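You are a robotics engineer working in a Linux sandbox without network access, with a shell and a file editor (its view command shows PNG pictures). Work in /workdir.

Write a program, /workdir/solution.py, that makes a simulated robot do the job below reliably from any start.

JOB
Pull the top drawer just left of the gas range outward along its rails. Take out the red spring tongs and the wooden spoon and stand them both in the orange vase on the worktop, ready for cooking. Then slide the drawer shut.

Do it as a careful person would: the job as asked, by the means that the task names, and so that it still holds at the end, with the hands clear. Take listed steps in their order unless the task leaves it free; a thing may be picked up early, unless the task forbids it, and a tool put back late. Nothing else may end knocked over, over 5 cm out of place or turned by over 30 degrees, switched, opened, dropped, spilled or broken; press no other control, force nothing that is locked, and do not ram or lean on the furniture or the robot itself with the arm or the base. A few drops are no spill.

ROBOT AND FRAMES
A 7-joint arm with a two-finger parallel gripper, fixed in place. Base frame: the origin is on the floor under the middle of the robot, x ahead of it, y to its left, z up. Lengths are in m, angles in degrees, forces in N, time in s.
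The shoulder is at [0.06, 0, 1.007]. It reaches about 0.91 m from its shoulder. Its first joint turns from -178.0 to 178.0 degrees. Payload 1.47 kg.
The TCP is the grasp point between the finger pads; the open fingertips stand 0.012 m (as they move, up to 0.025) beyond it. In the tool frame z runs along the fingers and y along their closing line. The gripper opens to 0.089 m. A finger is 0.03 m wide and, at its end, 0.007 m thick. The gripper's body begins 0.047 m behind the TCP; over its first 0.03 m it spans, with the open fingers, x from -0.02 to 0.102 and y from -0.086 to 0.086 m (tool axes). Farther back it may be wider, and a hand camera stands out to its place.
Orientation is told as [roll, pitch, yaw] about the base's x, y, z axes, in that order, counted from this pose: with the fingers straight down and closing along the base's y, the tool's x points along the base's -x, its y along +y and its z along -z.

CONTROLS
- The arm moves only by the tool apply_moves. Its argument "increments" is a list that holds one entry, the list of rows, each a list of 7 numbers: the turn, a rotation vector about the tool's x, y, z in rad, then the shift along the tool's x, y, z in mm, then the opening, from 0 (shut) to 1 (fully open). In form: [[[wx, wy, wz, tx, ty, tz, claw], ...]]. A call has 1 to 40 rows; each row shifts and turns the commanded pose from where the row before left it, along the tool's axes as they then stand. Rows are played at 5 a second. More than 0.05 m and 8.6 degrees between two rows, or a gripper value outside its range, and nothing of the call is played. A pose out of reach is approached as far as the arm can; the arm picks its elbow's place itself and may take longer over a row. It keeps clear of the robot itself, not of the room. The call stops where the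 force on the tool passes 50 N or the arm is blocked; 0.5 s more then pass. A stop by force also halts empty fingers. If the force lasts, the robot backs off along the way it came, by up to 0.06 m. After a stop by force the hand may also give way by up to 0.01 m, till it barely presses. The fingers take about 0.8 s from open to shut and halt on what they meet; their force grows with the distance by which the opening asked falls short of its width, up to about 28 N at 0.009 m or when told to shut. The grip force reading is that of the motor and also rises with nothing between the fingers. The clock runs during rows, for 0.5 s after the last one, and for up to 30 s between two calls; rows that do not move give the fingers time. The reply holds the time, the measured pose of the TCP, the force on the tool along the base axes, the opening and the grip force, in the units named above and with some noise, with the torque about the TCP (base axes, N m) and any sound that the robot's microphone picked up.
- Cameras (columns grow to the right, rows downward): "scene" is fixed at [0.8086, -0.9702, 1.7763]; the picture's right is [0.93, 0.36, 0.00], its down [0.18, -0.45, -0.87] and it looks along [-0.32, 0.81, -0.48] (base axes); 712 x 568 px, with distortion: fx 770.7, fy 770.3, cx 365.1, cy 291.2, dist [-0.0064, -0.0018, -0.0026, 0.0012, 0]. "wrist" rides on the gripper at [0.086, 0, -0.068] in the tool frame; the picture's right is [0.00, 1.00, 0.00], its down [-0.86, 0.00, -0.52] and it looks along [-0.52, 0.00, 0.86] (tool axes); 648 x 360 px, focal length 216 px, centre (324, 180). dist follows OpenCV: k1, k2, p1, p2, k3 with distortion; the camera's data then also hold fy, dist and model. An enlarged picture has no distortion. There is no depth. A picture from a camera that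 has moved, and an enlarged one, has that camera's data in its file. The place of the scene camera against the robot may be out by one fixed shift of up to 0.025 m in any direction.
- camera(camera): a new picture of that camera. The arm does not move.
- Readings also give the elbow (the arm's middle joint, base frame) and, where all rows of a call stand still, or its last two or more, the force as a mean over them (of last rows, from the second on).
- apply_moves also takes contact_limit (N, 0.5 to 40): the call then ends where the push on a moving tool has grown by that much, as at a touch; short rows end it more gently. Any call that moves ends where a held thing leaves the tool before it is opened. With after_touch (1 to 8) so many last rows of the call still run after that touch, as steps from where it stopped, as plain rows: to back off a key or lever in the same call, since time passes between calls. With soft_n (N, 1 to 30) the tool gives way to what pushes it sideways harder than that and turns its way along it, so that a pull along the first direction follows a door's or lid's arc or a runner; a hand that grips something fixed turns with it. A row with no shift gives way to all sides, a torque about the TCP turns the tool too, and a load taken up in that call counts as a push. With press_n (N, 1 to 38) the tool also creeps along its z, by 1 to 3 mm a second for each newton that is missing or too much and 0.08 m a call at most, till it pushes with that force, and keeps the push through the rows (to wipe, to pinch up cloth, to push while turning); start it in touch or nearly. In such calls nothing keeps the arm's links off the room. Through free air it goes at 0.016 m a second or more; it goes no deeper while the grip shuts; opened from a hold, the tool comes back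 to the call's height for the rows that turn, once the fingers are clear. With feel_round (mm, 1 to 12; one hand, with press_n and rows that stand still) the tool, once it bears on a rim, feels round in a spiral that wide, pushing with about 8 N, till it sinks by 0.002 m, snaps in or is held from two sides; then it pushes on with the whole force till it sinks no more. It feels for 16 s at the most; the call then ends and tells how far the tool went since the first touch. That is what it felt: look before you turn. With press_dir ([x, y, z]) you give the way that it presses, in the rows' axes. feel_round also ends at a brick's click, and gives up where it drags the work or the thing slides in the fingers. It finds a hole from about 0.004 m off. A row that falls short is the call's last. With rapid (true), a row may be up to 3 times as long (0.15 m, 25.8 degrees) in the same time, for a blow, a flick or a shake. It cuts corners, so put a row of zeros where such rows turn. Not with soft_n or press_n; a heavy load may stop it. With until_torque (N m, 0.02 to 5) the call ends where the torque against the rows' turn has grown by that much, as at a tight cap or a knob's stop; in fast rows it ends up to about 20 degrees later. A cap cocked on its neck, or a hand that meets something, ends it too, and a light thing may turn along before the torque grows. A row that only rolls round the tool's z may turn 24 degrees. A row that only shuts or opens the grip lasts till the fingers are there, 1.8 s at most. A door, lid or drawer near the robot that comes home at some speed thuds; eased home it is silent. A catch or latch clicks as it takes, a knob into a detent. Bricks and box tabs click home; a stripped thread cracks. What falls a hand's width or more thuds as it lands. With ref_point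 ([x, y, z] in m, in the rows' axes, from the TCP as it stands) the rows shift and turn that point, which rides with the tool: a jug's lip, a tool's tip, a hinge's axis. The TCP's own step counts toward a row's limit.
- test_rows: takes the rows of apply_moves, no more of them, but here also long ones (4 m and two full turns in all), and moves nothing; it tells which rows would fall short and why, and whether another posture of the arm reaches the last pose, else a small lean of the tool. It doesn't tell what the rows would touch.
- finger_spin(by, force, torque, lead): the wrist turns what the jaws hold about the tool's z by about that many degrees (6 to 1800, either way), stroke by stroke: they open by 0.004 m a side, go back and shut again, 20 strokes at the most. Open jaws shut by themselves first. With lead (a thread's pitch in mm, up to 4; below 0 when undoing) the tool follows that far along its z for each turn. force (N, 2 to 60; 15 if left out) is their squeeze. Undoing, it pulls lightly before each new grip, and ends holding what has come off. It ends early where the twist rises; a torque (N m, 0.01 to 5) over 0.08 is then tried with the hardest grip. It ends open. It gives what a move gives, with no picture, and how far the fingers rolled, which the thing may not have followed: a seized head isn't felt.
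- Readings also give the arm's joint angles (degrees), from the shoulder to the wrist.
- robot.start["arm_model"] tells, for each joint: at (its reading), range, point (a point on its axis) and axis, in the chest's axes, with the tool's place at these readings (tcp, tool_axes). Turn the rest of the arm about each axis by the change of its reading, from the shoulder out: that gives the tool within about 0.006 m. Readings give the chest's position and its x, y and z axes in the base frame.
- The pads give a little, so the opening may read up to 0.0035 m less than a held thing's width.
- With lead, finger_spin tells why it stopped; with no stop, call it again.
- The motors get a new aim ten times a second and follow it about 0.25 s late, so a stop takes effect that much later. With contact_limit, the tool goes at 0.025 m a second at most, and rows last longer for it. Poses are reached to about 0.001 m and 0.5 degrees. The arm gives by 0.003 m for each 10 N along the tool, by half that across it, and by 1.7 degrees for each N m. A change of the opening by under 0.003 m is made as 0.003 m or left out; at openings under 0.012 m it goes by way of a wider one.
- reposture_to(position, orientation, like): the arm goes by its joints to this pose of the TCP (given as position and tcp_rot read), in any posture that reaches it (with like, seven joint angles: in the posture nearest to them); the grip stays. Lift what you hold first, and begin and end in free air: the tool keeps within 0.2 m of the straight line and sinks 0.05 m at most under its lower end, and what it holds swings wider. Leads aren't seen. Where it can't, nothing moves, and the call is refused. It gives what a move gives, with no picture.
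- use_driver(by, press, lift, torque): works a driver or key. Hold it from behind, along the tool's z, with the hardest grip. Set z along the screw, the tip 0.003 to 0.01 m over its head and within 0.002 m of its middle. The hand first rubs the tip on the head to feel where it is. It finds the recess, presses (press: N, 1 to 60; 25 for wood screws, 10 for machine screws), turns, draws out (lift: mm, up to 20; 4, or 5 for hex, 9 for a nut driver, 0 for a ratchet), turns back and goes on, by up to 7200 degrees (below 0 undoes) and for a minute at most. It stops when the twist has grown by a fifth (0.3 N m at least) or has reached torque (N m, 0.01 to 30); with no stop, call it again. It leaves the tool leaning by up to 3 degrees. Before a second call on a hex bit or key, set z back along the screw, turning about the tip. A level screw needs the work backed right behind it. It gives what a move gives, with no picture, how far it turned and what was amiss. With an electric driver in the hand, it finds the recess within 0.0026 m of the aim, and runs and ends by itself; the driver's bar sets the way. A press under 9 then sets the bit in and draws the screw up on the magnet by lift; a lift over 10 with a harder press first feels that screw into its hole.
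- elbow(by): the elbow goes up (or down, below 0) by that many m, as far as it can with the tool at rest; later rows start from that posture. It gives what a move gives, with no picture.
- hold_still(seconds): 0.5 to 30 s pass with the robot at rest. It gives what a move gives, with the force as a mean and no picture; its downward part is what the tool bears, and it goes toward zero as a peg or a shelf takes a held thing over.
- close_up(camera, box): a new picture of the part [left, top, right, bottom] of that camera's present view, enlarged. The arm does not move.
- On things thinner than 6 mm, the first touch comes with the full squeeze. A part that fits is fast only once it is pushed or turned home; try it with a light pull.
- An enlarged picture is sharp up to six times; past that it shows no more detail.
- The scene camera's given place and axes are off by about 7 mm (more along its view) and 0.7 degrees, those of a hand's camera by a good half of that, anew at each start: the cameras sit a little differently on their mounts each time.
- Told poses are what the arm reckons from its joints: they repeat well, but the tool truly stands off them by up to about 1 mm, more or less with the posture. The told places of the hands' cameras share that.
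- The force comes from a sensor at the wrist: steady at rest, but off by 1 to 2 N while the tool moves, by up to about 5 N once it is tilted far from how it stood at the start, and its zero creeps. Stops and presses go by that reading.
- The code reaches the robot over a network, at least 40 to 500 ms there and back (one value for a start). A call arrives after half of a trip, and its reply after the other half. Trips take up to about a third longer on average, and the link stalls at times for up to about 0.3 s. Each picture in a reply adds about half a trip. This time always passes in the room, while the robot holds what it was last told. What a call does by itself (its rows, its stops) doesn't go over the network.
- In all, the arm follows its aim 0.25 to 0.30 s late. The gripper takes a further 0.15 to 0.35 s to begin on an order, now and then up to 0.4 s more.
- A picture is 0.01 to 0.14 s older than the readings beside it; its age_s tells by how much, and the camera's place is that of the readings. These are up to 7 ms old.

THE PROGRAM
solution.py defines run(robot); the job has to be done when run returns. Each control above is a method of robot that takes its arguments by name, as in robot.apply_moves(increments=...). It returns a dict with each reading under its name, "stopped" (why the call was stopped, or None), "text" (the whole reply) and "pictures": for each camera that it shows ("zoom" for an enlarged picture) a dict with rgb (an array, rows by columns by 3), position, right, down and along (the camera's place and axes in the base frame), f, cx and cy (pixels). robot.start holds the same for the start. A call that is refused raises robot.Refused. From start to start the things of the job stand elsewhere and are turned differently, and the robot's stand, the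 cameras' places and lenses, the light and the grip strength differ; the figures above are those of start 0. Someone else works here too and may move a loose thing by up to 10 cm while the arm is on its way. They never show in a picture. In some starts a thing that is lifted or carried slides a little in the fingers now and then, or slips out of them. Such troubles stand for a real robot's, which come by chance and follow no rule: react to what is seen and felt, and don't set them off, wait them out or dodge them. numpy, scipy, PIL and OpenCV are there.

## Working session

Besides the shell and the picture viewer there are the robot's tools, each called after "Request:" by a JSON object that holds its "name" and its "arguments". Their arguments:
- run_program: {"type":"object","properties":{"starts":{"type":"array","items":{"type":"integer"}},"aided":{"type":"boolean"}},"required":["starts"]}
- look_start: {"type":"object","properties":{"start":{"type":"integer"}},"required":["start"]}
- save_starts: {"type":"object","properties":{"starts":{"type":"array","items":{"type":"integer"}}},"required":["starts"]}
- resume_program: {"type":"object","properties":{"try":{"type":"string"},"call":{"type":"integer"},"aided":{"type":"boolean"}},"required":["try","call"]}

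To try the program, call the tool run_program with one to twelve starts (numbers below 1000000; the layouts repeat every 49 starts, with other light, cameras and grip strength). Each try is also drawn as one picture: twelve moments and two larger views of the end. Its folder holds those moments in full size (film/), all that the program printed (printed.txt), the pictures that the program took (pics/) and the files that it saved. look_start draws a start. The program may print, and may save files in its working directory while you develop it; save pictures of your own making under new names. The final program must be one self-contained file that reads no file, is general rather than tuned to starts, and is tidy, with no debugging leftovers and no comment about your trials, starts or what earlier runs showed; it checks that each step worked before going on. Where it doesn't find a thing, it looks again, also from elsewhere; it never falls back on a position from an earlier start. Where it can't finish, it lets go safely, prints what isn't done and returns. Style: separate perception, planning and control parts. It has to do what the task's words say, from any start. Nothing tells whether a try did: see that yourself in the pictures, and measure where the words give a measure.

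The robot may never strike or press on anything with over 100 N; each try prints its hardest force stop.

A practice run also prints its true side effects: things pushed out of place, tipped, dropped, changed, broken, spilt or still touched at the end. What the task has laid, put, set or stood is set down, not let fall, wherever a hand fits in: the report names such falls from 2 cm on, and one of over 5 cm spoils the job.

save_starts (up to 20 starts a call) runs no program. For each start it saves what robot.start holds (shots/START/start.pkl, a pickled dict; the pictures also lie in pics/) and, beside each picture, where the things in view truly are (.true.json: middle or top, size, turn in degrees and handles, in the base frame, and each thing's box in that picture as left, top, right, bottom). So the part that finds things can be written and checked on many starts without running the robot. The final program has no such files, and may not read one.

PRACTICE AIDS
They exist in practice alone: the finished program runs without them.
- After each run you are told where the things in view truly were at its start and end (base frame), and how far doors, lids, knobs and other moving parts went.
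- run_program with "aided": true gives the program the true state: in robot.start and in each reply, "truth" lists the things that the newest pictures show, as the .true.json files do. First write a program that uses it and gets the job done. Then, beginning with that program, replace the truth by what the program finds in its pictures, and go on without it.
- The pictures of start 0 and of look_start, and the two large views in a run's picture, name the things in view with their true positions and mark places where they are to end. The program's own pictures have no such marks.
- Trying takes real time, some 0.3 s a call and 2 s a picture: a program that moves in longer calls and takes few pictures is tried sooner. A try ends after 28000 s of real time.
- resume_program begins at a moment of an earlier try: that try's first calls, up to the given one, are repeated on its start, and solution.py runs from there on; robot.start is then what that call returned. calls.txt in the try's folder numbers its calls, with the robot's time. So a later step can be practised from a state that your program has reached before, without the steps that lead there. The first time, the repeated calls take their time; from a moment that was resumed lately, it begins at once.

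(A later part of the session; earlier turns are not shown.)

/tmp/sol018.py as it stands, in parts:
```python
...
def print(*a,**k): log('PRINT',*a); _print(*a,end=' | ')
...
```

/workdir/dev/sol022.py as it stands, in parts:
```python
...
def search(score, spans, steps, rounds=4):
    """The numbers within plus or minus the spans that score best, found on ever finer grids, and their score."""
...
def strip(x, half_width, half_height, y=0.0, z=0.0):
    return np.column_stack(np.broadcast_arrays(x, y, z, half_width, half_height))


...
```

View /tmp/v/a.png

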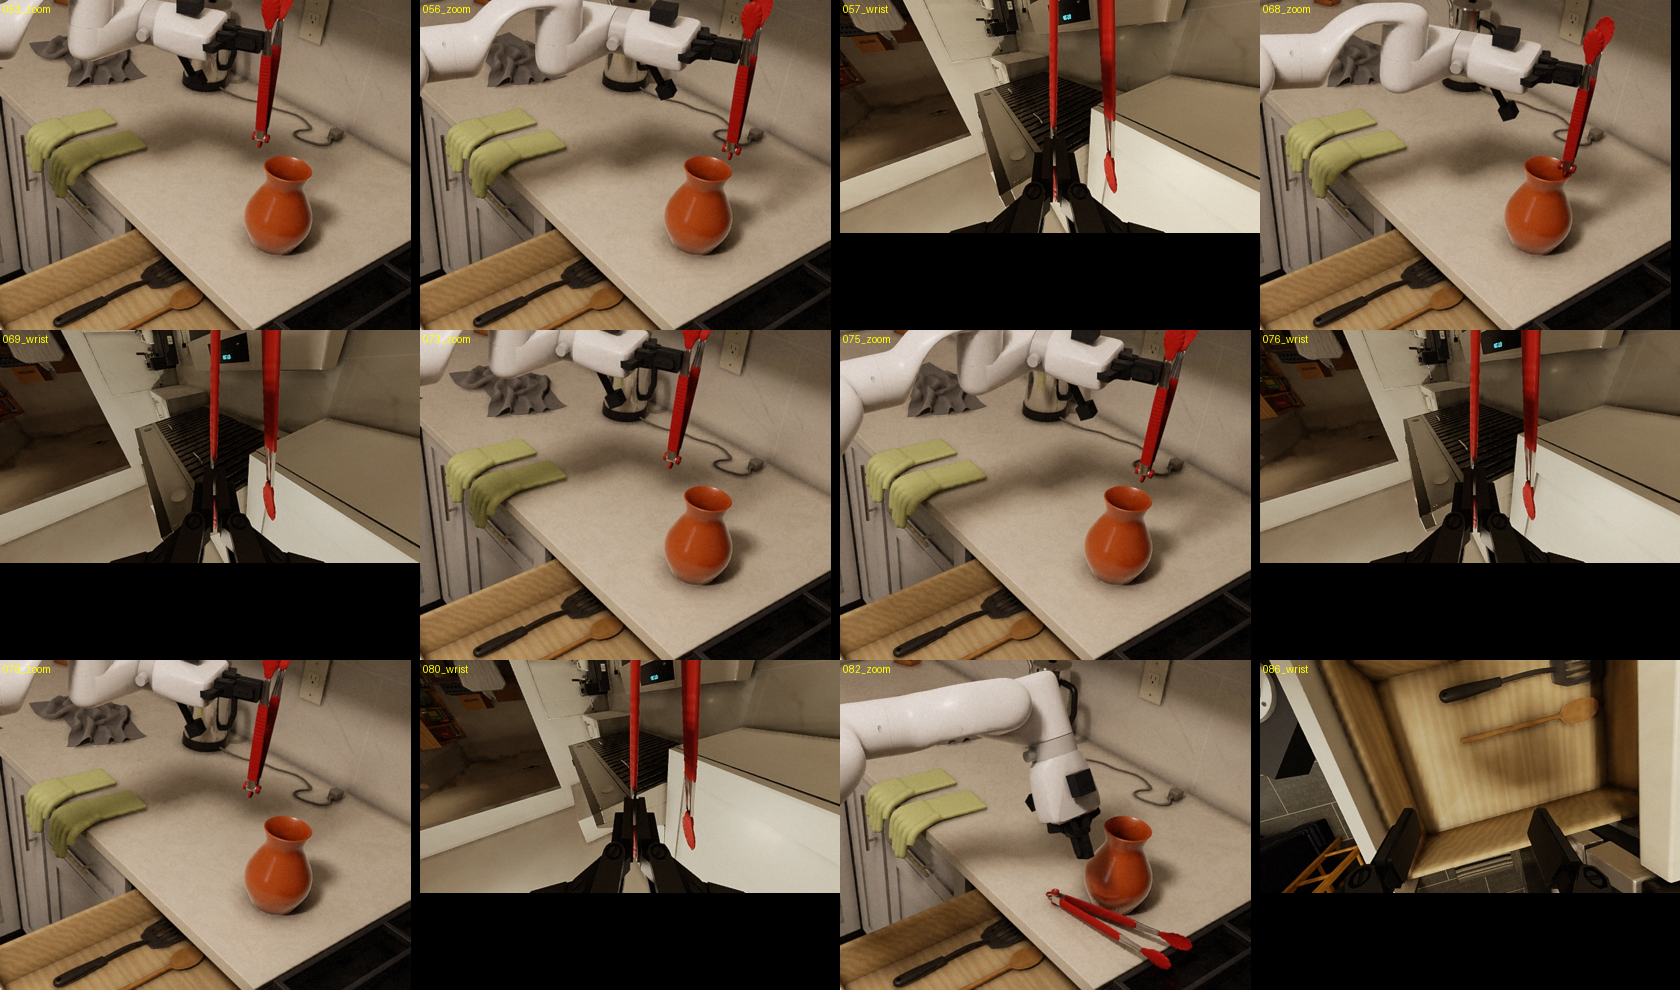

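```bash
cd /workdir && python3 - <<'E'
import glob,re,collections
S=collections.defaultdict(list)
for f in sorted(glob.glob('runs/0[12]*/calls.log')):
    if f[5:8]<'015': continue
    L=open(f).read().split('\n'); 
    for i,l in enumerate(L):
        m=re.match(r"> carry_out \('tongs', '(\w+) L(\d+) t(-?\d+) c(-?1) r(\d+)",l)
        if not m: continue
        out='ok'; w=None; z=None; dz=None
        for j in range(i+1,len(L)):
            if L[j].startswith('> carry_out'): break
            if L[j].startswith('< carry_out RAISES'): out=L[j][19:60].split(':')[-1].strip()[:22]; break
        for j in range(i+1,min(i+30,len(L))):
            mm=re.search(r'\[[-\d.]+, [-\d.]+, ([\d.]+)\] F.* w (0\.0\d*)',L[j])
            if mm and float(mm[2])<.016 and 'apply' in L[j]: w=float(mm[2]); z=float(mm[1]); break
        S[(m[1],int(m[2]),int(m[3]))].append('%s:r%s w%s z%s %s'%(f[5:8]+'_'+f.split('start')[1].split('/')[0],m[5],w and round(w*1e4)/10,z and round((z-(.732 if z<.85 else .914))*1e3),out))
for k in sorted(S):
    bad=[x for x in S[k] if not x.endswith('ok')]
    print(k,len(S[k]),'ok:',' '.join(x.split(' ',1)[1][:-3].replace(' ','/') for x in S[k] if x.endswith('ok'))[:150],'BAD:',bad)
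E
sed -n '/^TONGS_SPLAY/,/^TURNER/p' src/2*.py; sed -n '/^class Thing/,/^class Kitchen/p' src/2*.py
```

```text
('drag', 35, -10) 1 ok: wNone/zNone BAD: []
('drag', 115, -30) 1 ok: w4.0/z34 BAD: []
('drag', 115, -20) 1 ok: w4.1/z34 BAD: []
('drag', 115, 0) 2 ok: w3.9/z26 w4.0/z27 BAD: []
('drag', 135, -20) 6 ok: w3.9/z30 w4.0/z30 w4.0/z30 w4.0/z30 w4.0/z30 w4.0/z31 BAD: []
('drag', 135, -10) 2 ok: w4.1/z33 w4.0/z32 BAD: []
('drag', 135, 0) 1 ok: w4.0/z26 BAD: []
('drag', 155, -20) 1 ok: w4.2/z33 BAD: []
('drag', 215, 30) 1 ok:  BAD: ['020_73:r12 w7.7 z36 it is wedged under the']
('lay', 95, -42) 3 ok: w4.1/z33 w4.1/z33 w4.0/z34 BAD: []
('lay', 95, -30) 1 ok: w4.0/z30 BAD: []
('lay', 115, -36) 1 ok: w3.9/z32 BAD: []
('lay', 115, -30) 1 ok: w4.0/z30 BAD: []
('lay', 115, -20) 2 ok: w4.0/z30 w4.1/z31 BAD: []
('lay', 115, 0) 1 ok: w4.0/z27 BAD: []
('lay', 135, -10) 3 ok: w3.9/z29 w4.1/z29 w4.2/z29 BAD: []
('stand', 195, -20) 1 ok: w4.1/z30 BAD: []
('stand', 195, -10) 8 ok: w4.0/z28 w3.9/z28 w3.9/z34 w4.0/z28 w4.0/z30 w4.0/z28 w4.1/z32 w3.8/z28 BAD: []
('stand', 195, 0) 5 ok: w3.9/z29 w4.0/z27 w4.0/z27 w4.1/z25 w4.0/z26 BAD: []
('stand', 195, 10) 4 ok: w3.9/z29 w4.1/z31 w4.0/z32 w4.1/z29 BAD: []
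('stand', 195, 20) 3 ok: w4.1/z30 BAD: ['020_67:r12 w6.1 z36 it is wedged under the', '020_67:r24 w9.6 z37 it is wedged under the']
('stand', 205, -20) 2 ok: w3.9/z31 w4.2/z32 BAD: []
('stand', 205, -10) 3 ok: w4.1/z28 w4.0/z29 w4.0/z27 BAD: []
('stand', 205, 0) 24 ok: w4.0/z26 w3.9/z25 w4.1/z25 w4.0/z27 w4.1/z25 w4.2/z26 w4.0/z26 w4.0/z25 w4.0/z25 w4.0/z26 w4.0/z25 w4.0/z26 w4.0/z27 w4.1/z27 w4.1/z26 w4.0/z26 w3.9/z BAD: ['017_86:r0 w4.1 z28 it does not lie where ']
('stand', 205, 10) 4 ok: w4.1/z27 w4.0/z29 w4.0/z29 BAD: ['021_155:r0 w3.9 z29 the held thing left th']
('stand', 205, 20) 5 ok:  BAD: ['018_67:r12 w6.1 z36 the held thing left th', '020_67:r12 w6.4 z37 it is wedged under the', '020_67:r24 w9.3 z37 it is wedged under the', '020_67:r0 w4.1 z30 the held thing left th', '020_67:r12 w6.1 z37 it is wedged under the']
('stand', 205, 30) 1 ok: w4.8/z29 BAD: []
('stand', 250, 0) 1 ok: w4.8/z26 BAD: []
('stand', 250, 10) 3 ok: w5.3/z29 w5.1/z28 w5.1/z28 BAD: []
TONGS_SPLAY = 0.104


def tongs_spread(x):
    """How far each arm of the open tongs stands from their middle."""
    return 0.0047 + TONGS_SPLAY * x


def tongs_shape(spacing):
    parts = [[[0.008, 0, 0, 0.008], [0.0225, 0, -0.005, 0.010], [0.0225, 0, 0.005, 0.010]]]
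    for side, (first, last, half) in product((-1, 1), ((0.04, 0.228, 0.006), (0.238, 0.276, 0.011))):
        parts += [beads((first, side * tongs_spread(first), z), (last, side * tongs_spread(last), z), 0.004, spacing)
                  for z in (-half, half)]
    return np.vstack(parts)


SPOON = Kind("wooden spoon", 0.299, 0.007, 0.023, 0.18, np.vstack(
    [beads((0.006, 0, 0), (0.22, 0, 0), 0.006, 2.0)]
    + [[0.257 + 0.034 * np.cos(angle), 0.016 * np.sin(angle), 0.001, 0.008] for angle in np.arange(12) * np.pi / 6]))
TONGS = Kind("tongs", 0.281, 0.015, 0.013, 0.13, tongs_shape(4.0))
TURNER = Kind("turner", 0.327, 0.010, 0.024, 0.15, np.vstack(
class Thing(NamedTuple):
    """A utensil at its place; level and support are those of one that lies."""
    kind: Kind
    pose: Pose

    @classmethod
    def lying(cls, kind, middle, angle, level):
        axes = turn(angle * UP)
        return cls(kind, Pose(np.array([middle[0], middle[1], level + kind.rest]) - kind.length / 2 * axes[:, 0], axes))

    @property
    def level(self):
        return self.pose.p[2] - self.kind.rest

    @property
    def support(self):
        return "worktop" if self.level > TRAY_TOP_Z else "floor"

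    @property
    def ends(self):
        return self.pose.to_base([(0, 0, 0), (self.kind.length, 0, 0)])

    @property
    def spheres(self):
        return self.pose.place(self.kind.shape)


class Kitchen:
```

View /workdir/runs/022_start532746/film.png

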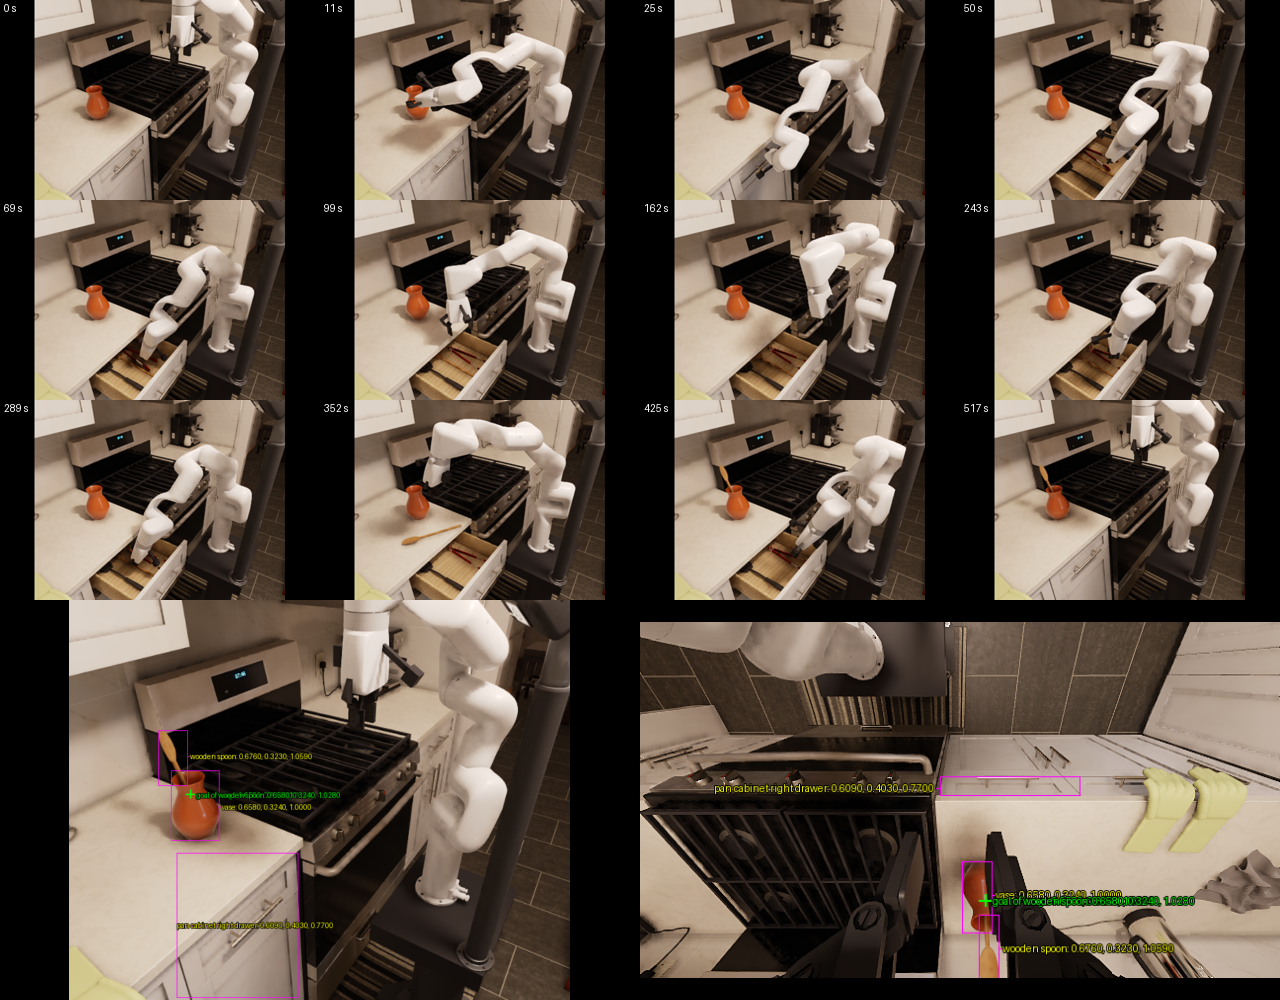

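```bash
cd /workdir && cat src/3[4-9]*.py | head -330; ls src
```

```text
# ======================================================================
# Perception: the utensils
# ======================================================================

class Looks:
    """How a utensil is told in a picture.

    Its coloured parts are strips of ribs (x, y, z, half the width, half the height) and ends (x, y, z, way outward,
    weight). The colour is a function of the logarithms of red, green and blue that is higher on it than around it,
    by about the step.
    """

    def __init__(self, strips, ends, colour, step):
        self.ribs, self.ends = np.vstack(strips), np.array(ends, float)
        self.slopes = np.vstack([np.gradient(strip, strip[:, 0], axis=0) for strip in strips])
        self.colour, self.step = colour, step


def strip(x, half_width, half_height, y=0.0, z=0.0):
    return np.column_stack(np.broadcast_arrays(x, y, z, half_width, half_height))


def oval(x, middle, half_length):
    return np.sqrt(1 - ((x - middle) / half_length) ** 2)


def spoon_looks():
    handle, bowl = np.arange(0.012, 0.21, 0.008), np.arange(0.224, 0.295, 0.007)
    radius = 0.0064 - 0.0078 * handle
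    return Looks([strip(handle, radius, radius), strip(bowl, 0.024 * oval(bowl, 0.257, 0.042), 0.005, z=0.003)],
                 [(0.0, 0, 0, -1, 4), (0.299, 0, 0.004, 1, 3)],
                 lambda red, green, blue: red - (green + blue) / 2 - 3 * ramp(red - green, 0.8, 1.3), 0.15)


def tongs_looks():
    arm, paddle = np.arange(0.05, 0.18, 0.009), np.arange(0.236, 0.275, 0.006)
    strips = [strip(x, 0.002, half_height, side * tongs_spread(x)) for side in (-1, 1)
              for x, half_height in ((arm, 0.0095), (paddle, 0.015 * oval(paddle, 0.258, 0.028)))]
    ends = [(x, side * tongs_spread(x), 0, way, 1.5)
            for x, way in ((0.184, 1), (0.228, -1), (0.28, 1)) for side in (-1, 1)]
    return Looks(strips + [strip([0.006, 0.0225], [0.007, 0.008], [0.003, 0.009])], ends + [(0.0, 0, 0, -1, 3)],
                 lambda red, green, blue: red - green, 0.45)


def turner_looks():
    handle, stem, blade = np.arange(0.015, 0.12, 0.008), np.arange(0.13, 0.225, 0.012), np.arange(0.25, 0.32, 0.008)
    return Looks([strip(handle, 0.010, 0.008), strip(stem, 0.0045, 0.003), strip(blade, 0.036, 0.002)],
                 [(-0.002, 0, 0, -1, 4), (0.326, 0, 0, 1, 2)], lambda red, green, blue: blue - 1.5 * red, 0.35)


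LOOKS = {SPOON.name: spoon_looks(), TONGS.name: tongs_looks(), TURNER.name: turner_looks()}


def rib_spans(ribs, eye):
    """The direction across each rib as it is seen from the eye, and half its width that way."""
    across = unit(np.cross(eye - ribs[:, :3], [1, 0, 0]))
    return across, np.linalg.norm(across[..., 1:] * ribs[:, 3:], axis=-1, keepdims=True)


class Sighting(NamedTuple):
    """A utensil's pose, with the weight of its marks that show clearly and of those that could."""
    pose: Pose
    clear: float
    shown: float

    @property
    def sure(self):
        return self.clear > max(0.45 * self.shown, 8)

    @property
    def merit(self):
        return self.clear - 0.55 * self.shown


class Matcher:
    """Fits poses of one kind of utensil to pictures. A posing is a function that makes poses of rows of numbers."""

    def __init__(self, kind, views):
        self.kind, self.looks, self.views = kind, LOOKS[kind.name], views
        self.images = [self.looks.colour(*view.logs) for view in views]

    def _marks(self, view, image, p, R, slack):
        """For each pose, the weight of the ribs and ends that show clearly, and the weight of those that could."""
        ribs, ends = self.looks.ribs, self.looks.ends
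        eye = np.einsum("ni,nij->nj", view.camera.p - p, R)[:, None]
        centres, (across, half) = ribs[:, :3], rib_spans(ribs, eye)
        slack = max(slack, 1.2 * np.linalg.norm(eye[0, 0] - centres.mean(0)) / view.focal[0])
        pairs = [[centres + side * across * np.maximum(half - slack, 0), centres + side * across * (half + slack)]
                 for side in (-1, 1)]
        tips, outward = ends[:, :3], 1.3 * slack * np.outer(ends[:, 3], [1, 0, 0])
        pairs.append([np.broadcast_to(tips + sign * outward, (len(p), *tips.shape)) for sign in (-1, 1)])
        flanks = np.stack([np.concatenate(part, 1) for part in zip(*pairs)], 1)
        steps, shown = contrast(view, image, flanks @ R.transpose(0, 2, 1)[:, None] + p[:, None, None])
        left, right, tip = np.split(np.tanh(steps / self.looks.step), [len(ribs), 2 * len(ribs)], 1)
        left_shown, right_shown, tip_shown = np.split(shown, [len(ribs), 2 * len(ribs)], 1)
        squareness = 1 - unit(eye - np.vstack([centres, tips]))[..., 0] ** 2
        weights = squareness * np.hstack([2.0 * (left_shown & right_shown), ends[:, 4] * tip_shown])
        clear = np.hstack([np.minimum(left, right) + 0.25 * np.abs(left - right), tip])
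        return (weights * clear).sum(1), weights.sum(1)

    def evidence(self, p, R, slack, shifts=None):
        shifts = np.zeros((len(self.views), 3)) if shifts is None else shifts
        return np.sum([self._marks(view, image, p + shift, R, slack)
                       for view, image, shift in zip(self.views, self.images, shifts)], 0)

    def sighting(self, posing, numbers, shifts=None):
        p, R = posing(numbers[None])
        return Sighting(Pose(p[0], R[0]), *map(float, self.evidence(p, R, 0.003, shifts)[:, 0]))

    def fit(self, posing, spans, steps, doubt=1.0, reach=2):
        """The numbers within the spans that fit best, found on grids."""
        spans, steps, best, usual = np.array(spans), np.array(steps), np.zeros(len(spans)), 0.5

        def score(numbers, slack):
            clear, shown = self.evidence(*posing(numbers), slack)
            return clear - usual * shown - doubt * ((numbers / spans) ** 2).sum(1)

        for slack, span, step in ((0.003, spans, steps), (0.0012, reach ** 2 * steps / 2, steps / 2)):
            best = best + search(lambda changes: score(best + changes, slack), span, step, 2)[0]
            clear, shown = self.evidence(*posing(best[None]), 0.0012)
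            usual = 0.85 * clear[0] / max(shown[0], 1)
        return best

    def _edges(self, view, image, pose, reach):
        """Points of the outline in the utensil's frame, each with the plane through the camera in which it shows.

        A plane is given by its normal, which is the longer the more exactly the edge can be told.
        """
        looks, eye = self.looks, pose.to_local(view.camera.p)
        here, next_to = (np.vstack([ribs[:, :3] + side * np.multiply(*rib_spans(ribs, eye)) for side in (-1, 1)])
                         for ribs in (looks.ribs, looks.ribs + 0.001 * looks.slopes))
        across = rib_spans(looks.ribs, eye)[0]
        points = np.vstack([here, looks.ends[:, :3]])
        tangents = np.vstack([next_to - here, np.cross(looks.ends[:, :3] - eye, [1, 0, 0])])
        outward = np.vstack([-across, across, np.outer(looks.ends[:, 3], [2, 0, 0])])
        pixel = np.linalg.norm(eye - points, axis=1) / view.focal[0]
        offsets = np.linspace(-reach, reach, 41)
        tried = points[:, None] + offsets[:, None] * outward[:, None]
        flank = (np.maximum(pixel, 0.0004)[:, None] * outward)[:, None]
        steps, shown = contrast(view, image, pose.to_base(np.stack([tried - flank, tried + flank], 1)))
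        best = np.argmax(steps * (1 - 0.3 * (offsets / reach) ** 2), 1)
        normals = unit(np.cross(tried[np.arange(len(points)), best] - eye, tangents))
        clarity = ramp(steps.max(1) / looks.step, 0.25, 0.8) * shown.all(1)
        return points, normals @ pose.R.T * (clarity / np.hypot(0.0007, 0.7 * pixel))[:, None]

    def refine(self, posing, numbers, doubts):
        """The Sighting that the edges near the outline make of the numbers, each expected within its doubt of zero.

        Each camera is allowed to be a little off its place, too.
        """
        doubts = np.concatenate([doubts, np.repeat([view.doubt for view in self.views], 3)])
        count, state = len(numbers), np.pad(numbers, (0, 3 * len(self.views)))

        def poses(state):
            p, R = posing(state[None, :count])
            return [Pose(p[0] + shift, R[0]) for shift in state[count:].reshape(-1, 3)]

        def misses(state, edges):
            parts = [np.arcsinh(((pose.to_base(points) - view.camera.p) * normals).sum(1))
                     for view, pose, (points, normals) in zip(self.views, poses(state), edges)]
            return np.concatenate(parts + [state / doubts])

        for reach, doubted in ((0.004, 1.5), (0.003, 0.5), (0.002, 0)):
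            edges = [self._edges(view, image, pose, reach + doubted * view.doubt)
                     for view, image, pose in zip(self.views, self.images, poses(state))]
            state = least_squares(misses, state, x_scale=doubts, ftol=1e-3, args=(edges,)).x
        return self.sighting(posing, state[:count], state[count:].reshape(-1, 3))


def fit_lying(matcher, thing, span, place=None):
    """A lying utensil's pose near the one given, which may shift by the span and turn about a place along it."""
    pivot = np.array([thing.kind.length / 2 if place is None else place, 0, 0])

    def posing(numbers):
        R = turn(numbers[:, 2:] * UP) @ thing.pose.R
        return thing.pose.to_base(pivot + np.pad(numbers[:, :2], ((0, 0), (0, 1)))) - R @ pivot, R

    return matcher.sighting(posing, matcher.fit(posing, [3 * span, span, 6 * span], [0.004, 0.002, 0.016]))


def ridge_marks(maps, shift, step):
    """From -1 to 1, how far each cell of the maps stands out from the two that lie the shift away; 0 where unseen."""
    marks = 0
    for values, shown in maps:
        sides = np.maximum(np.roll(values, shift, (0, 1)), np.roll(values, -shift, (0, 1)))
        raised = cv2.dilate(ramp(values - sides, 0, step).astype(np.float32), np.ones((3, 3)))
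        marks = marks + (2 * raised - 1) * (shown & np.roll(shown, shift, (0, 1)) & np.roll(shown, -shift, (0, 1)))
    return marks


def find_lying(views, kind, kitchen, support):
    """The surest Sighting of a utensil that lies on the drawer's floor or on the worktop, or None."""
    if support == "floor":
        level, low, high = TRAY_FLOOR_Z, (TRAY_U - kitchen.pull, -TRAY_HALF), (0.56 - kitchen.pull, TRAY_HALF)
    else:
        level, low, high = WORKTOP_Z, (-0.1, WORKTOP_END_V - 0.1), (0.62, 0.5)
    cell, matcher = 0.002, Matcher(kind, views)
    cells = np.stack(np.meshgrid(*(np.arange(first - 0.02, last + 0.02, cell) for first, last in zip(low, high))), -1)
    points = kitchen.frame.to_base(np.pad(cells, ((0, 0), (0, 0), (0, 1)), constant_values=level + kind.rest))
    maps = [view.sample(image, points) for view, image in zip(views, matcher.images)]
    ribs = matcher.looks.ribs[matcher.looks.ribs[:, 3] <= 0.01]
    spots = np.vstack([ribs[:, :2], [(-0.012, 0), (-0.02, 0), (-0.028, 0)]]) - (kind.length / 2, 0)
    weights = np.concatenate([np.ones(len(ribs)), np.full(3, -0.5)])
    flank, reach = max(np.median(ribs[:, 3]) + 0.005, 0.01), int((kind.length / 2 + 0.035) / cell)
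    guesses = []
    for angle in np.radians(np.arange(0, 360, 3)):
        axes = turn(angle * UP)[:2, :2]
        marks = ridge_marks(maps, np.round(axes[::-1, 1] * flank / cell).astype(int), matcher.looks.step)
        kernel = np.zeros((2 * reach + 1,) * 2, np.float32)
        columns, rows = np.round(spots @ axes.T / cell).astype(int).T + reach
        np.add.at(kernel, (rows, columns), weights)
        room = np.abs(axes[:, 0]) * (kind.length / 2 - 0.012)
        fits = ((cells > low + room) & (cells < high - room)).all(-1)
        scores = np.where(fits, cv2.filter2D(marks, -1, kernel, borderType=cv2.BORDER_CONSTANT), 0)
        best = np.unravel_index(np.argmax(scores), scores.shape)
        guesses.append((scores[best], angle, points[best]))
    peaks = [guess for before, guess, after in zip(guesses[-1:] + guesses, guesses, guesses[1:] + guesses)
             if guess[0] >= max(before[0], after[0], 2)]
    sightings = [fit_lying(matcher, Thing.lying(kind, middle, kitchen.angle + angle, level), 0.008)
                 for _, angle, middle in sorted(peaks, key=lambda guess: -guess[0])[:5]]
    return max((sighting for sighting in sightings if sighting.sure), key=lambda sighting: sighting.merit, default=None)


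def fit_held(views, kind, tool, held):
    """The Sighting of a utensil that may have slid along the pads, or swivelled between them, since it was gripped."""
    pinch = np.array([0.0, 0.0, held.to_base([np.dot(-held.p, held.R[:, 0]), 0, 0])[2]])
    axis = held.R[:, 0]

    def posing(numbers):
        slide, sink, swivel, aside, skew, roll = np.pad(numbers, ((0, 0), (0, 6 - numbers.shape[1]))).T[..., None]
        turns = turn(swivel * [0, 1, 0]) @ turn(skew * held.R[:, 2] + roll * axis)
        p = pinch + sink * UP + aside * [0, 1, 0] + (turns @ (held.p + slide * axis - pinch)[..., None])[..., 0]
        return tool.to_base(p), tool.R @ turns @ held.R

    guesses = [np.zeros(3)] + [Matcher(kind, [view]).fit(posing, [0.06, 0.009, 0.5], [0.005, 0.003, 0.025], 4.0)
                               for view in views]
    matcher, doubts = Matcher(kind, views), [0.015, 0.0015, 0.1, 0.0005, 0.02, 0.02 if kind is TONGS else 0.15]
    sightings = [matcher.refine(posing, np.pad(guess, (0, 3)), doubts) for guess in guesses]
    expected = tool.to_base(held.p)
    return max(sightings, key=lambda sighting: sighting.merit - 60 * np.linalg.norm(sighting.pose.p - expected))


def disc(radius, step):
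    """Points of a square grid that lie within the radius."""
    cells = np.arange(-radius // step, radius // step + 2) * step
    return [(x, y) for x, y in product(cells, cells) if np.hypot(x, y) <= radius]


def standing_poses(vase, numbers):
    """Poses of a utensil in the vase.

    They are given by its offsets (ahead and aside) at the neck and at the foot, its foot's rise and the way it faces.
    """
    ahead, aside = turn(numbers[:, 5:] * UP).transpose(2, 0, 1)[:2]
    neck = vase + numbers[:, 0:1] * ahead + numbers[:, 1:2] * aside + (VASE_NECK_Z - WORKTOP_Z) * UP
    foot = vase + numbers[:, 2:3] * ahead + numbers[:, 3:4] * aside + (VASE_FLOOR_Z - WORKTOP_Z + numbers[:, 4:5]) * UP
    axis = unit(neck - foot)
    side = unit(np.cross(ahead, axis))
    return foot, np.stack([axis, side, np.cross(axis, side)], -1)


def fit_leaning_tongs(matcher, vase, pose):
    """The Sighting of tongs, near the pose, that lean freely: with both arms against the vase's neck."""
    lean = pose.R[:, 2] * -np.sign(pose.R[2, 2])
    usual = np.array([0.0085, 0, -0.016, 0, -0.003, np.arctan2(lean[1], lean[0])])
    free = np.eye(6)[[2, 3, 5]]
    start = matcher.fit(lambda numbers: standing_poses(vase, usual + numbers @ free),
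                        [0.02, 0.01, 0.3], [0.004, 0.003, 0.05])
    return matcher.refine(lambda numbers: standing_poses(vase, usual + numbers), start @ free,
                          [0.001, 0.001, 0.008, 0.004, 0.0007, 0.3])


def find_standing(views, kind, vase):
    """The Sighting of a utensil that stands in the vase, or None."""
    matcher = Matcher(kind, views)
    facings = np.radians(np.arange(0, 180, 30 if kind is SPOON else 12))
    trials = np.array([(*neck, *foot, rise, facing) for neck, foot, rise, facing
                       in product(disc(kind.prop + 0.003, 0.006), disc(0.033, 0.009), (0.0, 0.025), facings)])
    clear, shown = np.concatenate([matcher.evidence(*standing_poses(vase, part), 0.006)
                                   for part in np.array_split(trials, len(trials) // 400)], 1)
    steps = np.array([0.003, 0.003, 0.005, 0.005, 0.008, 0.1])
    posing = partial(standing_poses, vase)
    doubts = [kind.prop / 2, kind.prop / 2, 0.02, 0.02, 0.01, 10]
    starts = [trial + matcher.fit(lambda numbers: posing(trial + numbers), steps, steps, 0.1, 1)
              for trial in trials[np.argsort(0.3 * shown - clear)[:4]]]
    sightings = [matcher.refine(posing, start, doubts) for start in starts]
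    best = max((sighting for sighting in sightings if sighting.sure), key=lambda sighting: sighting.merit, default=None)
    leaning = best and kind is TONGS and fit_leaning_tongs(matcher, vase, best.pose)
    return leaning if leaning and leaning.merit > best.merit - 0.15 * best.shown else best


def find_each(kinds, views, find):
    """The utensils, by name, that the function finds; the tongs' pixels are left out for those after them."""
    things = {}
    for kind in kinds:
        sighting = find(views, kind)
        if sighting:
            things[kind.name] = Thing(kind, sighting.pose)
            for view in views if kind is TONGS else ():
                view.cover_tongs(sighting.pose)
    return things


00_head.py
10_geometry.py
20_models.py
30_view.py
32_room.py
34_things.py
40_motion.py
42_views.py
45_drawer_plans.py
47_utensil_plans.py
60_control.py
70_job.py
```

```bash
cd /workdir && sed -n 1,272p src/70_job.py; sed -n '/^def run/,$p' src/70_job.py; sed -n '/^class Cameras/,$p' src/6*.py
```

```text
# ======================================================================
# Control: the job
# ======================================================================

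class Job:
    """The steps of the job, each with its checks and its way of recovering."""

    def __init__(self, robot):
        self.hand = Hand(robot)
        self.cameras = Cameras(robot, self.hand)
        self.home = self.hand.q
        self.kitchen = self.motion = None

    # ------------------------------------------------------------------ moving about

    def insist(self, went_well, complaint=None):
        if not went_well:
            raise Mishap(complaint or self.hand.stopped)

    def go_to(self, posture):
        way = self.motion.route(self.hand.q, posture, hand_shape(self.hand.width))
        self.insist(way, "there is no clear way")
        self.insist(self.hand.swing(way))

    def rest_of(self, way):
        """The poses of a way that are still ahead of the tool."""
        nearest = int(np.argmin([np.linalg.norm(pose.p - self.hand.pose.p) for pose in way]))
        return way[min(nearest + 1, len(way) - 1):]

    def finish_way(self, way):
        """Goes on to the end of a way, whatever stopped the hand before."""
        return any(self.hand.glide(self.rest_of(way), step=0.02) for _ in range(2))

    def tour(self, lookouts):
        """Takes the hand camera to each of the lookouts that it can reach, pausing there."""
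        for eyes, points in lookouts:
            eyes, points = self.kitchen.frame.to_base(eyes), self.kitchen.frame.to_base(points)
            way = plan_view(self.motion, self.hand.q, eyes, points, self.hand.width, not self.cameras.calibrated)
            if way and self.hand.swing(way):
                yield

    def withdraw(self):
        """Takes the hand back to where it started, clear of everything."""
        try:
            self.go_to(self.home)
        except Mishap as mishap:
            print("The arm stays where it is:", mishap)

    # ------------------------------------------------------------------ finding things

    def survey(self):
        """Finds the furniture and the vase: roughly from afar, then exactly from over the worktop's corner."""
        for angle in np.radians([0, -35, 35]):
            if angle:
                self.hand.swing([self.hand.q, self.home + angle * np.eye(7)[0]])
            views = [self.cameras.scene(), self.cameras.wrist()]
            vase = next((vase for vase in map(find_vase, views) if vase is not None), None)
            if vase is not None:
                self.kitchen = Kitchen(find_kitchen(views, vase)[0], vase, doubt=0.05)
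                self.motion = Motion(self.hand.arm, self.kitchen, views[0].camera.p)
                if self.measure_kitchen():
                    return self.align_scene_camera(views[0])
                self.withdraw()
        raise Trouble("the worktop with the vase was not found")

    def align_scene_camera(self, earlier):
        """Measures the scene camera's offset by the vase; an earlier, freer view counts if the vase has stayed put."""
        (offset, match), (old_offset, old_match) = (scene_camera_offset(view, self.kitchen.vase)
                                                    for view in (self.cameras.scene(), earlier))
        stayed = match < 0.5 or np.linalg.norm(offset - old_offset) < 0.012
        self.cameras.scene_offset = old_offset if stayed and old_match > match else offset

    def measure_kitchen(self):
        """Measures the places of the furniture and of the vase; False if either did not show."""
        kitchen, vases, edges_seen = self.kitchen, [], False
        self.hand.set_width(FULL_OPENING)
        for _ in self.tour(lookout for lookout in finger_lookouts() if not self.cameras.calibrated):
            self.cameras.wrist()
        for _ in self.tour(corner_lookouts(kitchen)):
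            rough = not self.cameras.calibrated
            view = self.cameras.wrist()
            vase, match = fit_vase(view, kitchen.vase, 0.1)
            if match > 0.5:
                vases = [other for other in vases if not rough and np.linalg.norm(other - vase) < 0.012] + [vase]
                kitchen.vase = np.mean(vases, 0)
            view.cover_vase(kitchen.vase)
            place, clarity = fit_kitchen(view, kitchen.place, 0.06)
            if clarity.min() > 0.4:
                kitchen.move_to(place)
                kitchen.doubt, edges_seen = 0.0, True
                if len(vases) > 1 and kitchen.frame.to_local(view.camera.p)[0] > 0.025:
                    break
        return bool(vases) and edges_seen

    def track_vase(self, view):
        """Follows the vase in a picture; tells how far it has moved, or None if it does not show."""
        vase, match = fit_vase(view, self.kitchen.vase, 0.01)
        if match < 0.5:
            vase, match = fit_vase(view, self.kitchen.vase, 0.12)
        if match < 0.5:
            return None
        moved = np.linalg.norm(vase - self.kitchen.vase)
        if moved > (0.004 if match > 0.85 else 0.015):
            self.kitchen.move_vase(vase)
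        return moved

    def look_over(self, support, wanted):
        """Notes what lies in the drawer or on the worktop, looking from more places while something is missing."""
        kitchen = self.kitchen
        before = {name: thing for name, thing in kitchen.lying.items() if thing.support == support}
        elsewhere = (set(kitchen.lying) - set(before) - {wanted.name}) | set(kitchen.standing)
        if support == "floor":
            kinds, lookouts = (TONGS, SPOON, TURNER), drawer_lookouts(kitchen)
        else:
            kinds, lookouts = (TONGS, SPOON), worktop_lookouts(kitchen, before.get(wanted.name))
        kinds = [kind for kind in kinds if kind.name not in elsewhere]
        needed = {kind.name for kind in kinds if support == "floor" or kind is wanted}
        views, found = [], {}
        for _ in self.tour(lookouts):
            views.append(self.cameras.wrist())
            if support == "floor":
                kitchen.pull = measure_pull(views[-1], kitchen, 0.03) or kitchen.pull
            views[-1].cover_kitchen(kitchen)
            found = find_each(kinds, views, lambda views, kind: find_lying(views, kind, kitchen, support))
            if needed <= set(found) or (wanted.name in found and len(views) > 1):
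                break
        if wanted.name in before:
            del kitchen.lying[wanted.name]
        kitchen.lying.update(found)
        return found.get(wanted.name)

    def find(self, kind):
        """The utensil as it lies now, or None if it stands in the vase; looked for first where it was last."""
        self.track_vase(self.cameras.scene(self.kitchen.vase))
        self.hand.set_width(FULL_OPENING)
        last = self.kitchen.lying.get(kind.name)
        for support in ("worktop", "floor") if last and last.support == "worktop" else ("floor", "worktop"):
            thing = self.look_over(support, kind)
            if thing:
                return thing
        if not self.check_vase(kind):
            raise Trouble(f"the {kind.name} cannot be found")
        return None

    def check_vase(self, wanted):
        """Notes how the utensils stand in the vase, and forgets any that is not there; True if the wanted one is."""
        kitchen, found = self.kitchen, {}
        kinds = [kind for kind in (TONGS, SPOON) if kind.name in kitchen.standing or kind is wanted]
        self.hand.set_width(FULL_OPENING)
        views = []
        for _ in self.tour(vase_lookouts(kitchen, self.hand.arm.shoulder)):
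            pair = [self.cameras.scene(kitchen.vase), self.cameras.wrist()]
            if self.track_vase(pair[0]) is None:
                self.track_vase(pair[1])
            for view in pair:
                view.cover_vase(kitchen.vase)
            views += pair
            found = find_each(kinds, views, lambda views, kind: find_standing(views, kind, kitchen.vase))
            if len(found) == len(kinds):
                break
        if views:
            kitchen.standing = found
        return wanted.name in kitchen.standing

    # ------------------------------------------------------------------ the drawer

    def open_drawer(self):
        self.slide_drawer(min(DRAWER_TRAVEL - 0.01, widest_pull(self.kitchen, 0.004)))
        if self.kitchen.pull < 0.08:
            raise Trouble("the drawer would not open")

    def shut_drawer(self):
        self.slide_drawer(0.0)
        if self.kitchen.pull > 0:
            raise Trouble("the drawer would not shut")

    def slide_drawer(self, goal):
        """Slides the drawer to the goal by its handle, or by its front board where the handle is out of reach."""
        failed = []
        for _ in range(7):
            if abs(self.kitchen.pull - goal) <= (0.015 if goal else 0):
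                return
            plan = next_slide(self.motion, self.hand.q, goal, failed)
            try:
                self.insist(plan, "no grip is within reach")
                self.slide_once(plan)
            except Mishap as mishap:
                print("The drawer:", mishap)
                failed = failed + [plan.grip.R] if plan else []
                self.find_drawer()

    def find_drawer(self):
        """Measures anew where the drawer's front stands."""
        kitchen = self.kitchen
        if kitchen.pull < 0.01:
            self.measure_kitchen()
            return
        for _ in self.tour(drawer_lookouts(kitchen)):
            pull = measure_pull(self.cameras.wrist(), kitchen, 0.1)
            if pull:
                kitchen.pull = pull
                return

    def slide_once(self, plan):
        kitchen, hand = self.kitchen, self.hand
        hand.set_width(plan.opening)
        self.go_to(plan.posture)
        try:
            self.insist(hand.glide([plan.grip.backed(0.03)], step=0.02) and hand.glide([plan.grip], contact_limit=8))
            hand.set_width(0)
            self.insist(0.007 < hand.width < plan.opening - 0.012, "it is not between the fingers")
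            start, gripped = kitchen.pull, hand.pose
            lag = 0.004 * np.sign(plan.goal - start)
            slid = hand.glide([gripped.shifted((start - (plan.goal or 0.02) - lag) * kitchen.u)], step=0.016)
            home = slid and plan.goal == 0 and self.press_home()
            kitchen.pull = max(start + (gripped.p - hand.pose.p) @ kitchen.u - lag, 0.001)
            if home and kitchen.pull < 0.015:
                kitchen.pull = 0.0
        finally:
            hand.set_width(plan.opening)
            hand.glide([hand.pose.backed(0.07)])

    def press_home(self):
        """Eases the drawer in till it stops; True once a harder push takes it no farther."""
        hand = self.hand
        for attempt, force in enumerate((10, 16, 24, 32)):
            before = hand.pose.p
            stopped = not hand.shift(0.035 * self.kitchen.u, step=0.004, contact_limit=force)
            if attempt and stopped and (hand.pose.p - before) @ self.kitchen.u < 0.003:
                return True
        return False

    # ------------------------------------------------------------------ the utensils

    def bring_to_vase(self, kind):
        """Moves the utensil, by as many grips as that takes, till it is seen standing in the vase."""
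        planner, unplanned = UtensilPlanner(self.motion, kind), 0
        for _ in range(12):
            thing = self.find(kind)
            if not thing:
                return
            move = planner.next_move(self.hand.q, thing)
            if not move:
                unplanned += 1
                if unplanned == 3:
                    raise Trouble(f"no grip on the {kind.name} is within reach")
                if unplanned == 1:
                    planner.widen()
                continue
            try:
                self.carry_out(thing, move)
            except Mishap as mishap:
                print(f"The {kind.name}: {mishap}")
                planner.shun(move.grip)
                if self.hand.holding:
                    self.set_aside(thing, move.grip)
            if kind.name in self.kitchen.standing:
                return
        raise Trouble(f"the {kind.name} would not go into the vase")

    def carry_out(self, thing, move):
        self.take(thing, move)
        if not move.carry:
            return self.drag(move)
        self.lift(thing, move)
        if move.laid:
            return self.lay(move)
        self.stand(thing.kind, move)
        self.insist(self.check_vase(thing.kind), "it does not stand in the vase")

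    def take(self, thing, move):
        """Goes down to the utensil till the fingertips touch what it lies on, and closes the jaws."""
def run(robot):
    job, undone = Job(robot), {}

    def attempt(what, step, *arguments):
        try:
            step(*arguments)
            undone.pop(what, None)
        except Trouble as trouble:
            undone[what] = f"{what} ({trouble})"
        return what not in undone

    if attempt("the whole job", job.survey):
        if attempt("opening the drawer and standing the utensils in the vase", job.open_drawer):
            for kind in 2 * (TONGS, SPOON):
                if kind.name not in job.kitchen.standing:
                    attempt(f"standing the {kind.name} in the vase", job.bring_to_vase, kind)
            for kind in (TONGS, SPOON):
                what = f"standing the {kind.name} in the vase"
                if kind.name not in job.kitchen.standing:
                    undone.setdefault(what, what)
        attempt("shutting the drawer", job.shut_drawer)
        job.withdraw()
    print("Not done: " + "; ".join(undone.values()) if undone
          else "Done: the tongs and the spoon stand in the vase, and the drawer is shut.")
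class Cameras:
    """Takes pictures, with each camera put where it truly is and the robot's own body marked in them."""

    def __init__(self, robot, hand):
        self.robot, self.hand = robot, hand
        self.wrist_error, self.scene_offset = np.zeros(4), np.zeros(3)
        self.finger_views, self.calibrated = [], False
        self.told_scene = View(robot.start["pictures"]["scene"])

    def _picture(self, camera):
        return self.robot.camera(camera=camera)["pictures"][camera]

    def _links(self):
        arm = self.hand.arm
        return np.column_stack([arm.shape_at(self.hand.q[None])[0][0], arm.radii])

    def _calibrate(self, view):
        """Measures how the hand camera sits on its mount, if the fingers show clearly enough in the view."""
        if hand_camera_error([view])[1] >= 20:
            self.finger_views.append(view)
            self.wrist_error, clarity = hand_camera_error(self.finger_views)
            self.calibrated = clarity >= 45

    def wrist(self):
        shot = self._picture("wrist"), self.hand.pose, self.hand.width
        if not self.calibrated and self.hand.width > 0.9 * FULL_OPENING:
            self._calibrate(View(*shot))
        view = View(*shot)
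        view.correct(self.wrist_error)
        view.cover_hand()
        view.cover_spheres(np.vstack([self._links()[self.hand.arm.link_of < 5], MAST]))
        return view

    def scene(self, vase=None):
        """The scene camera's view; with the vase's place, a close-up of that and the space above it."""
        if vase is None:
            view = View(self._picture("scene"))
        else:
            middle, depth = self.told_scene.project(vase + 0.18 * UP - self.scene_offset)
            reach = 0.3 * self.told_scene.focal / depth
            box = np.clip([middle - reach, middle + reach], 0, self.told_scene.size).astype(int).ravel().tolist()
            view = View(self.robot.close_up(camera="scene", box=box)["pictures"]["zoom"])
        view.camera = view.camera.shifted(self.scene_offset)
        view.cover_spheres(np.vstack([self._links(), self.hand.pose.place(hand_shape(self.hand.width)), MAST]))
        return view
```

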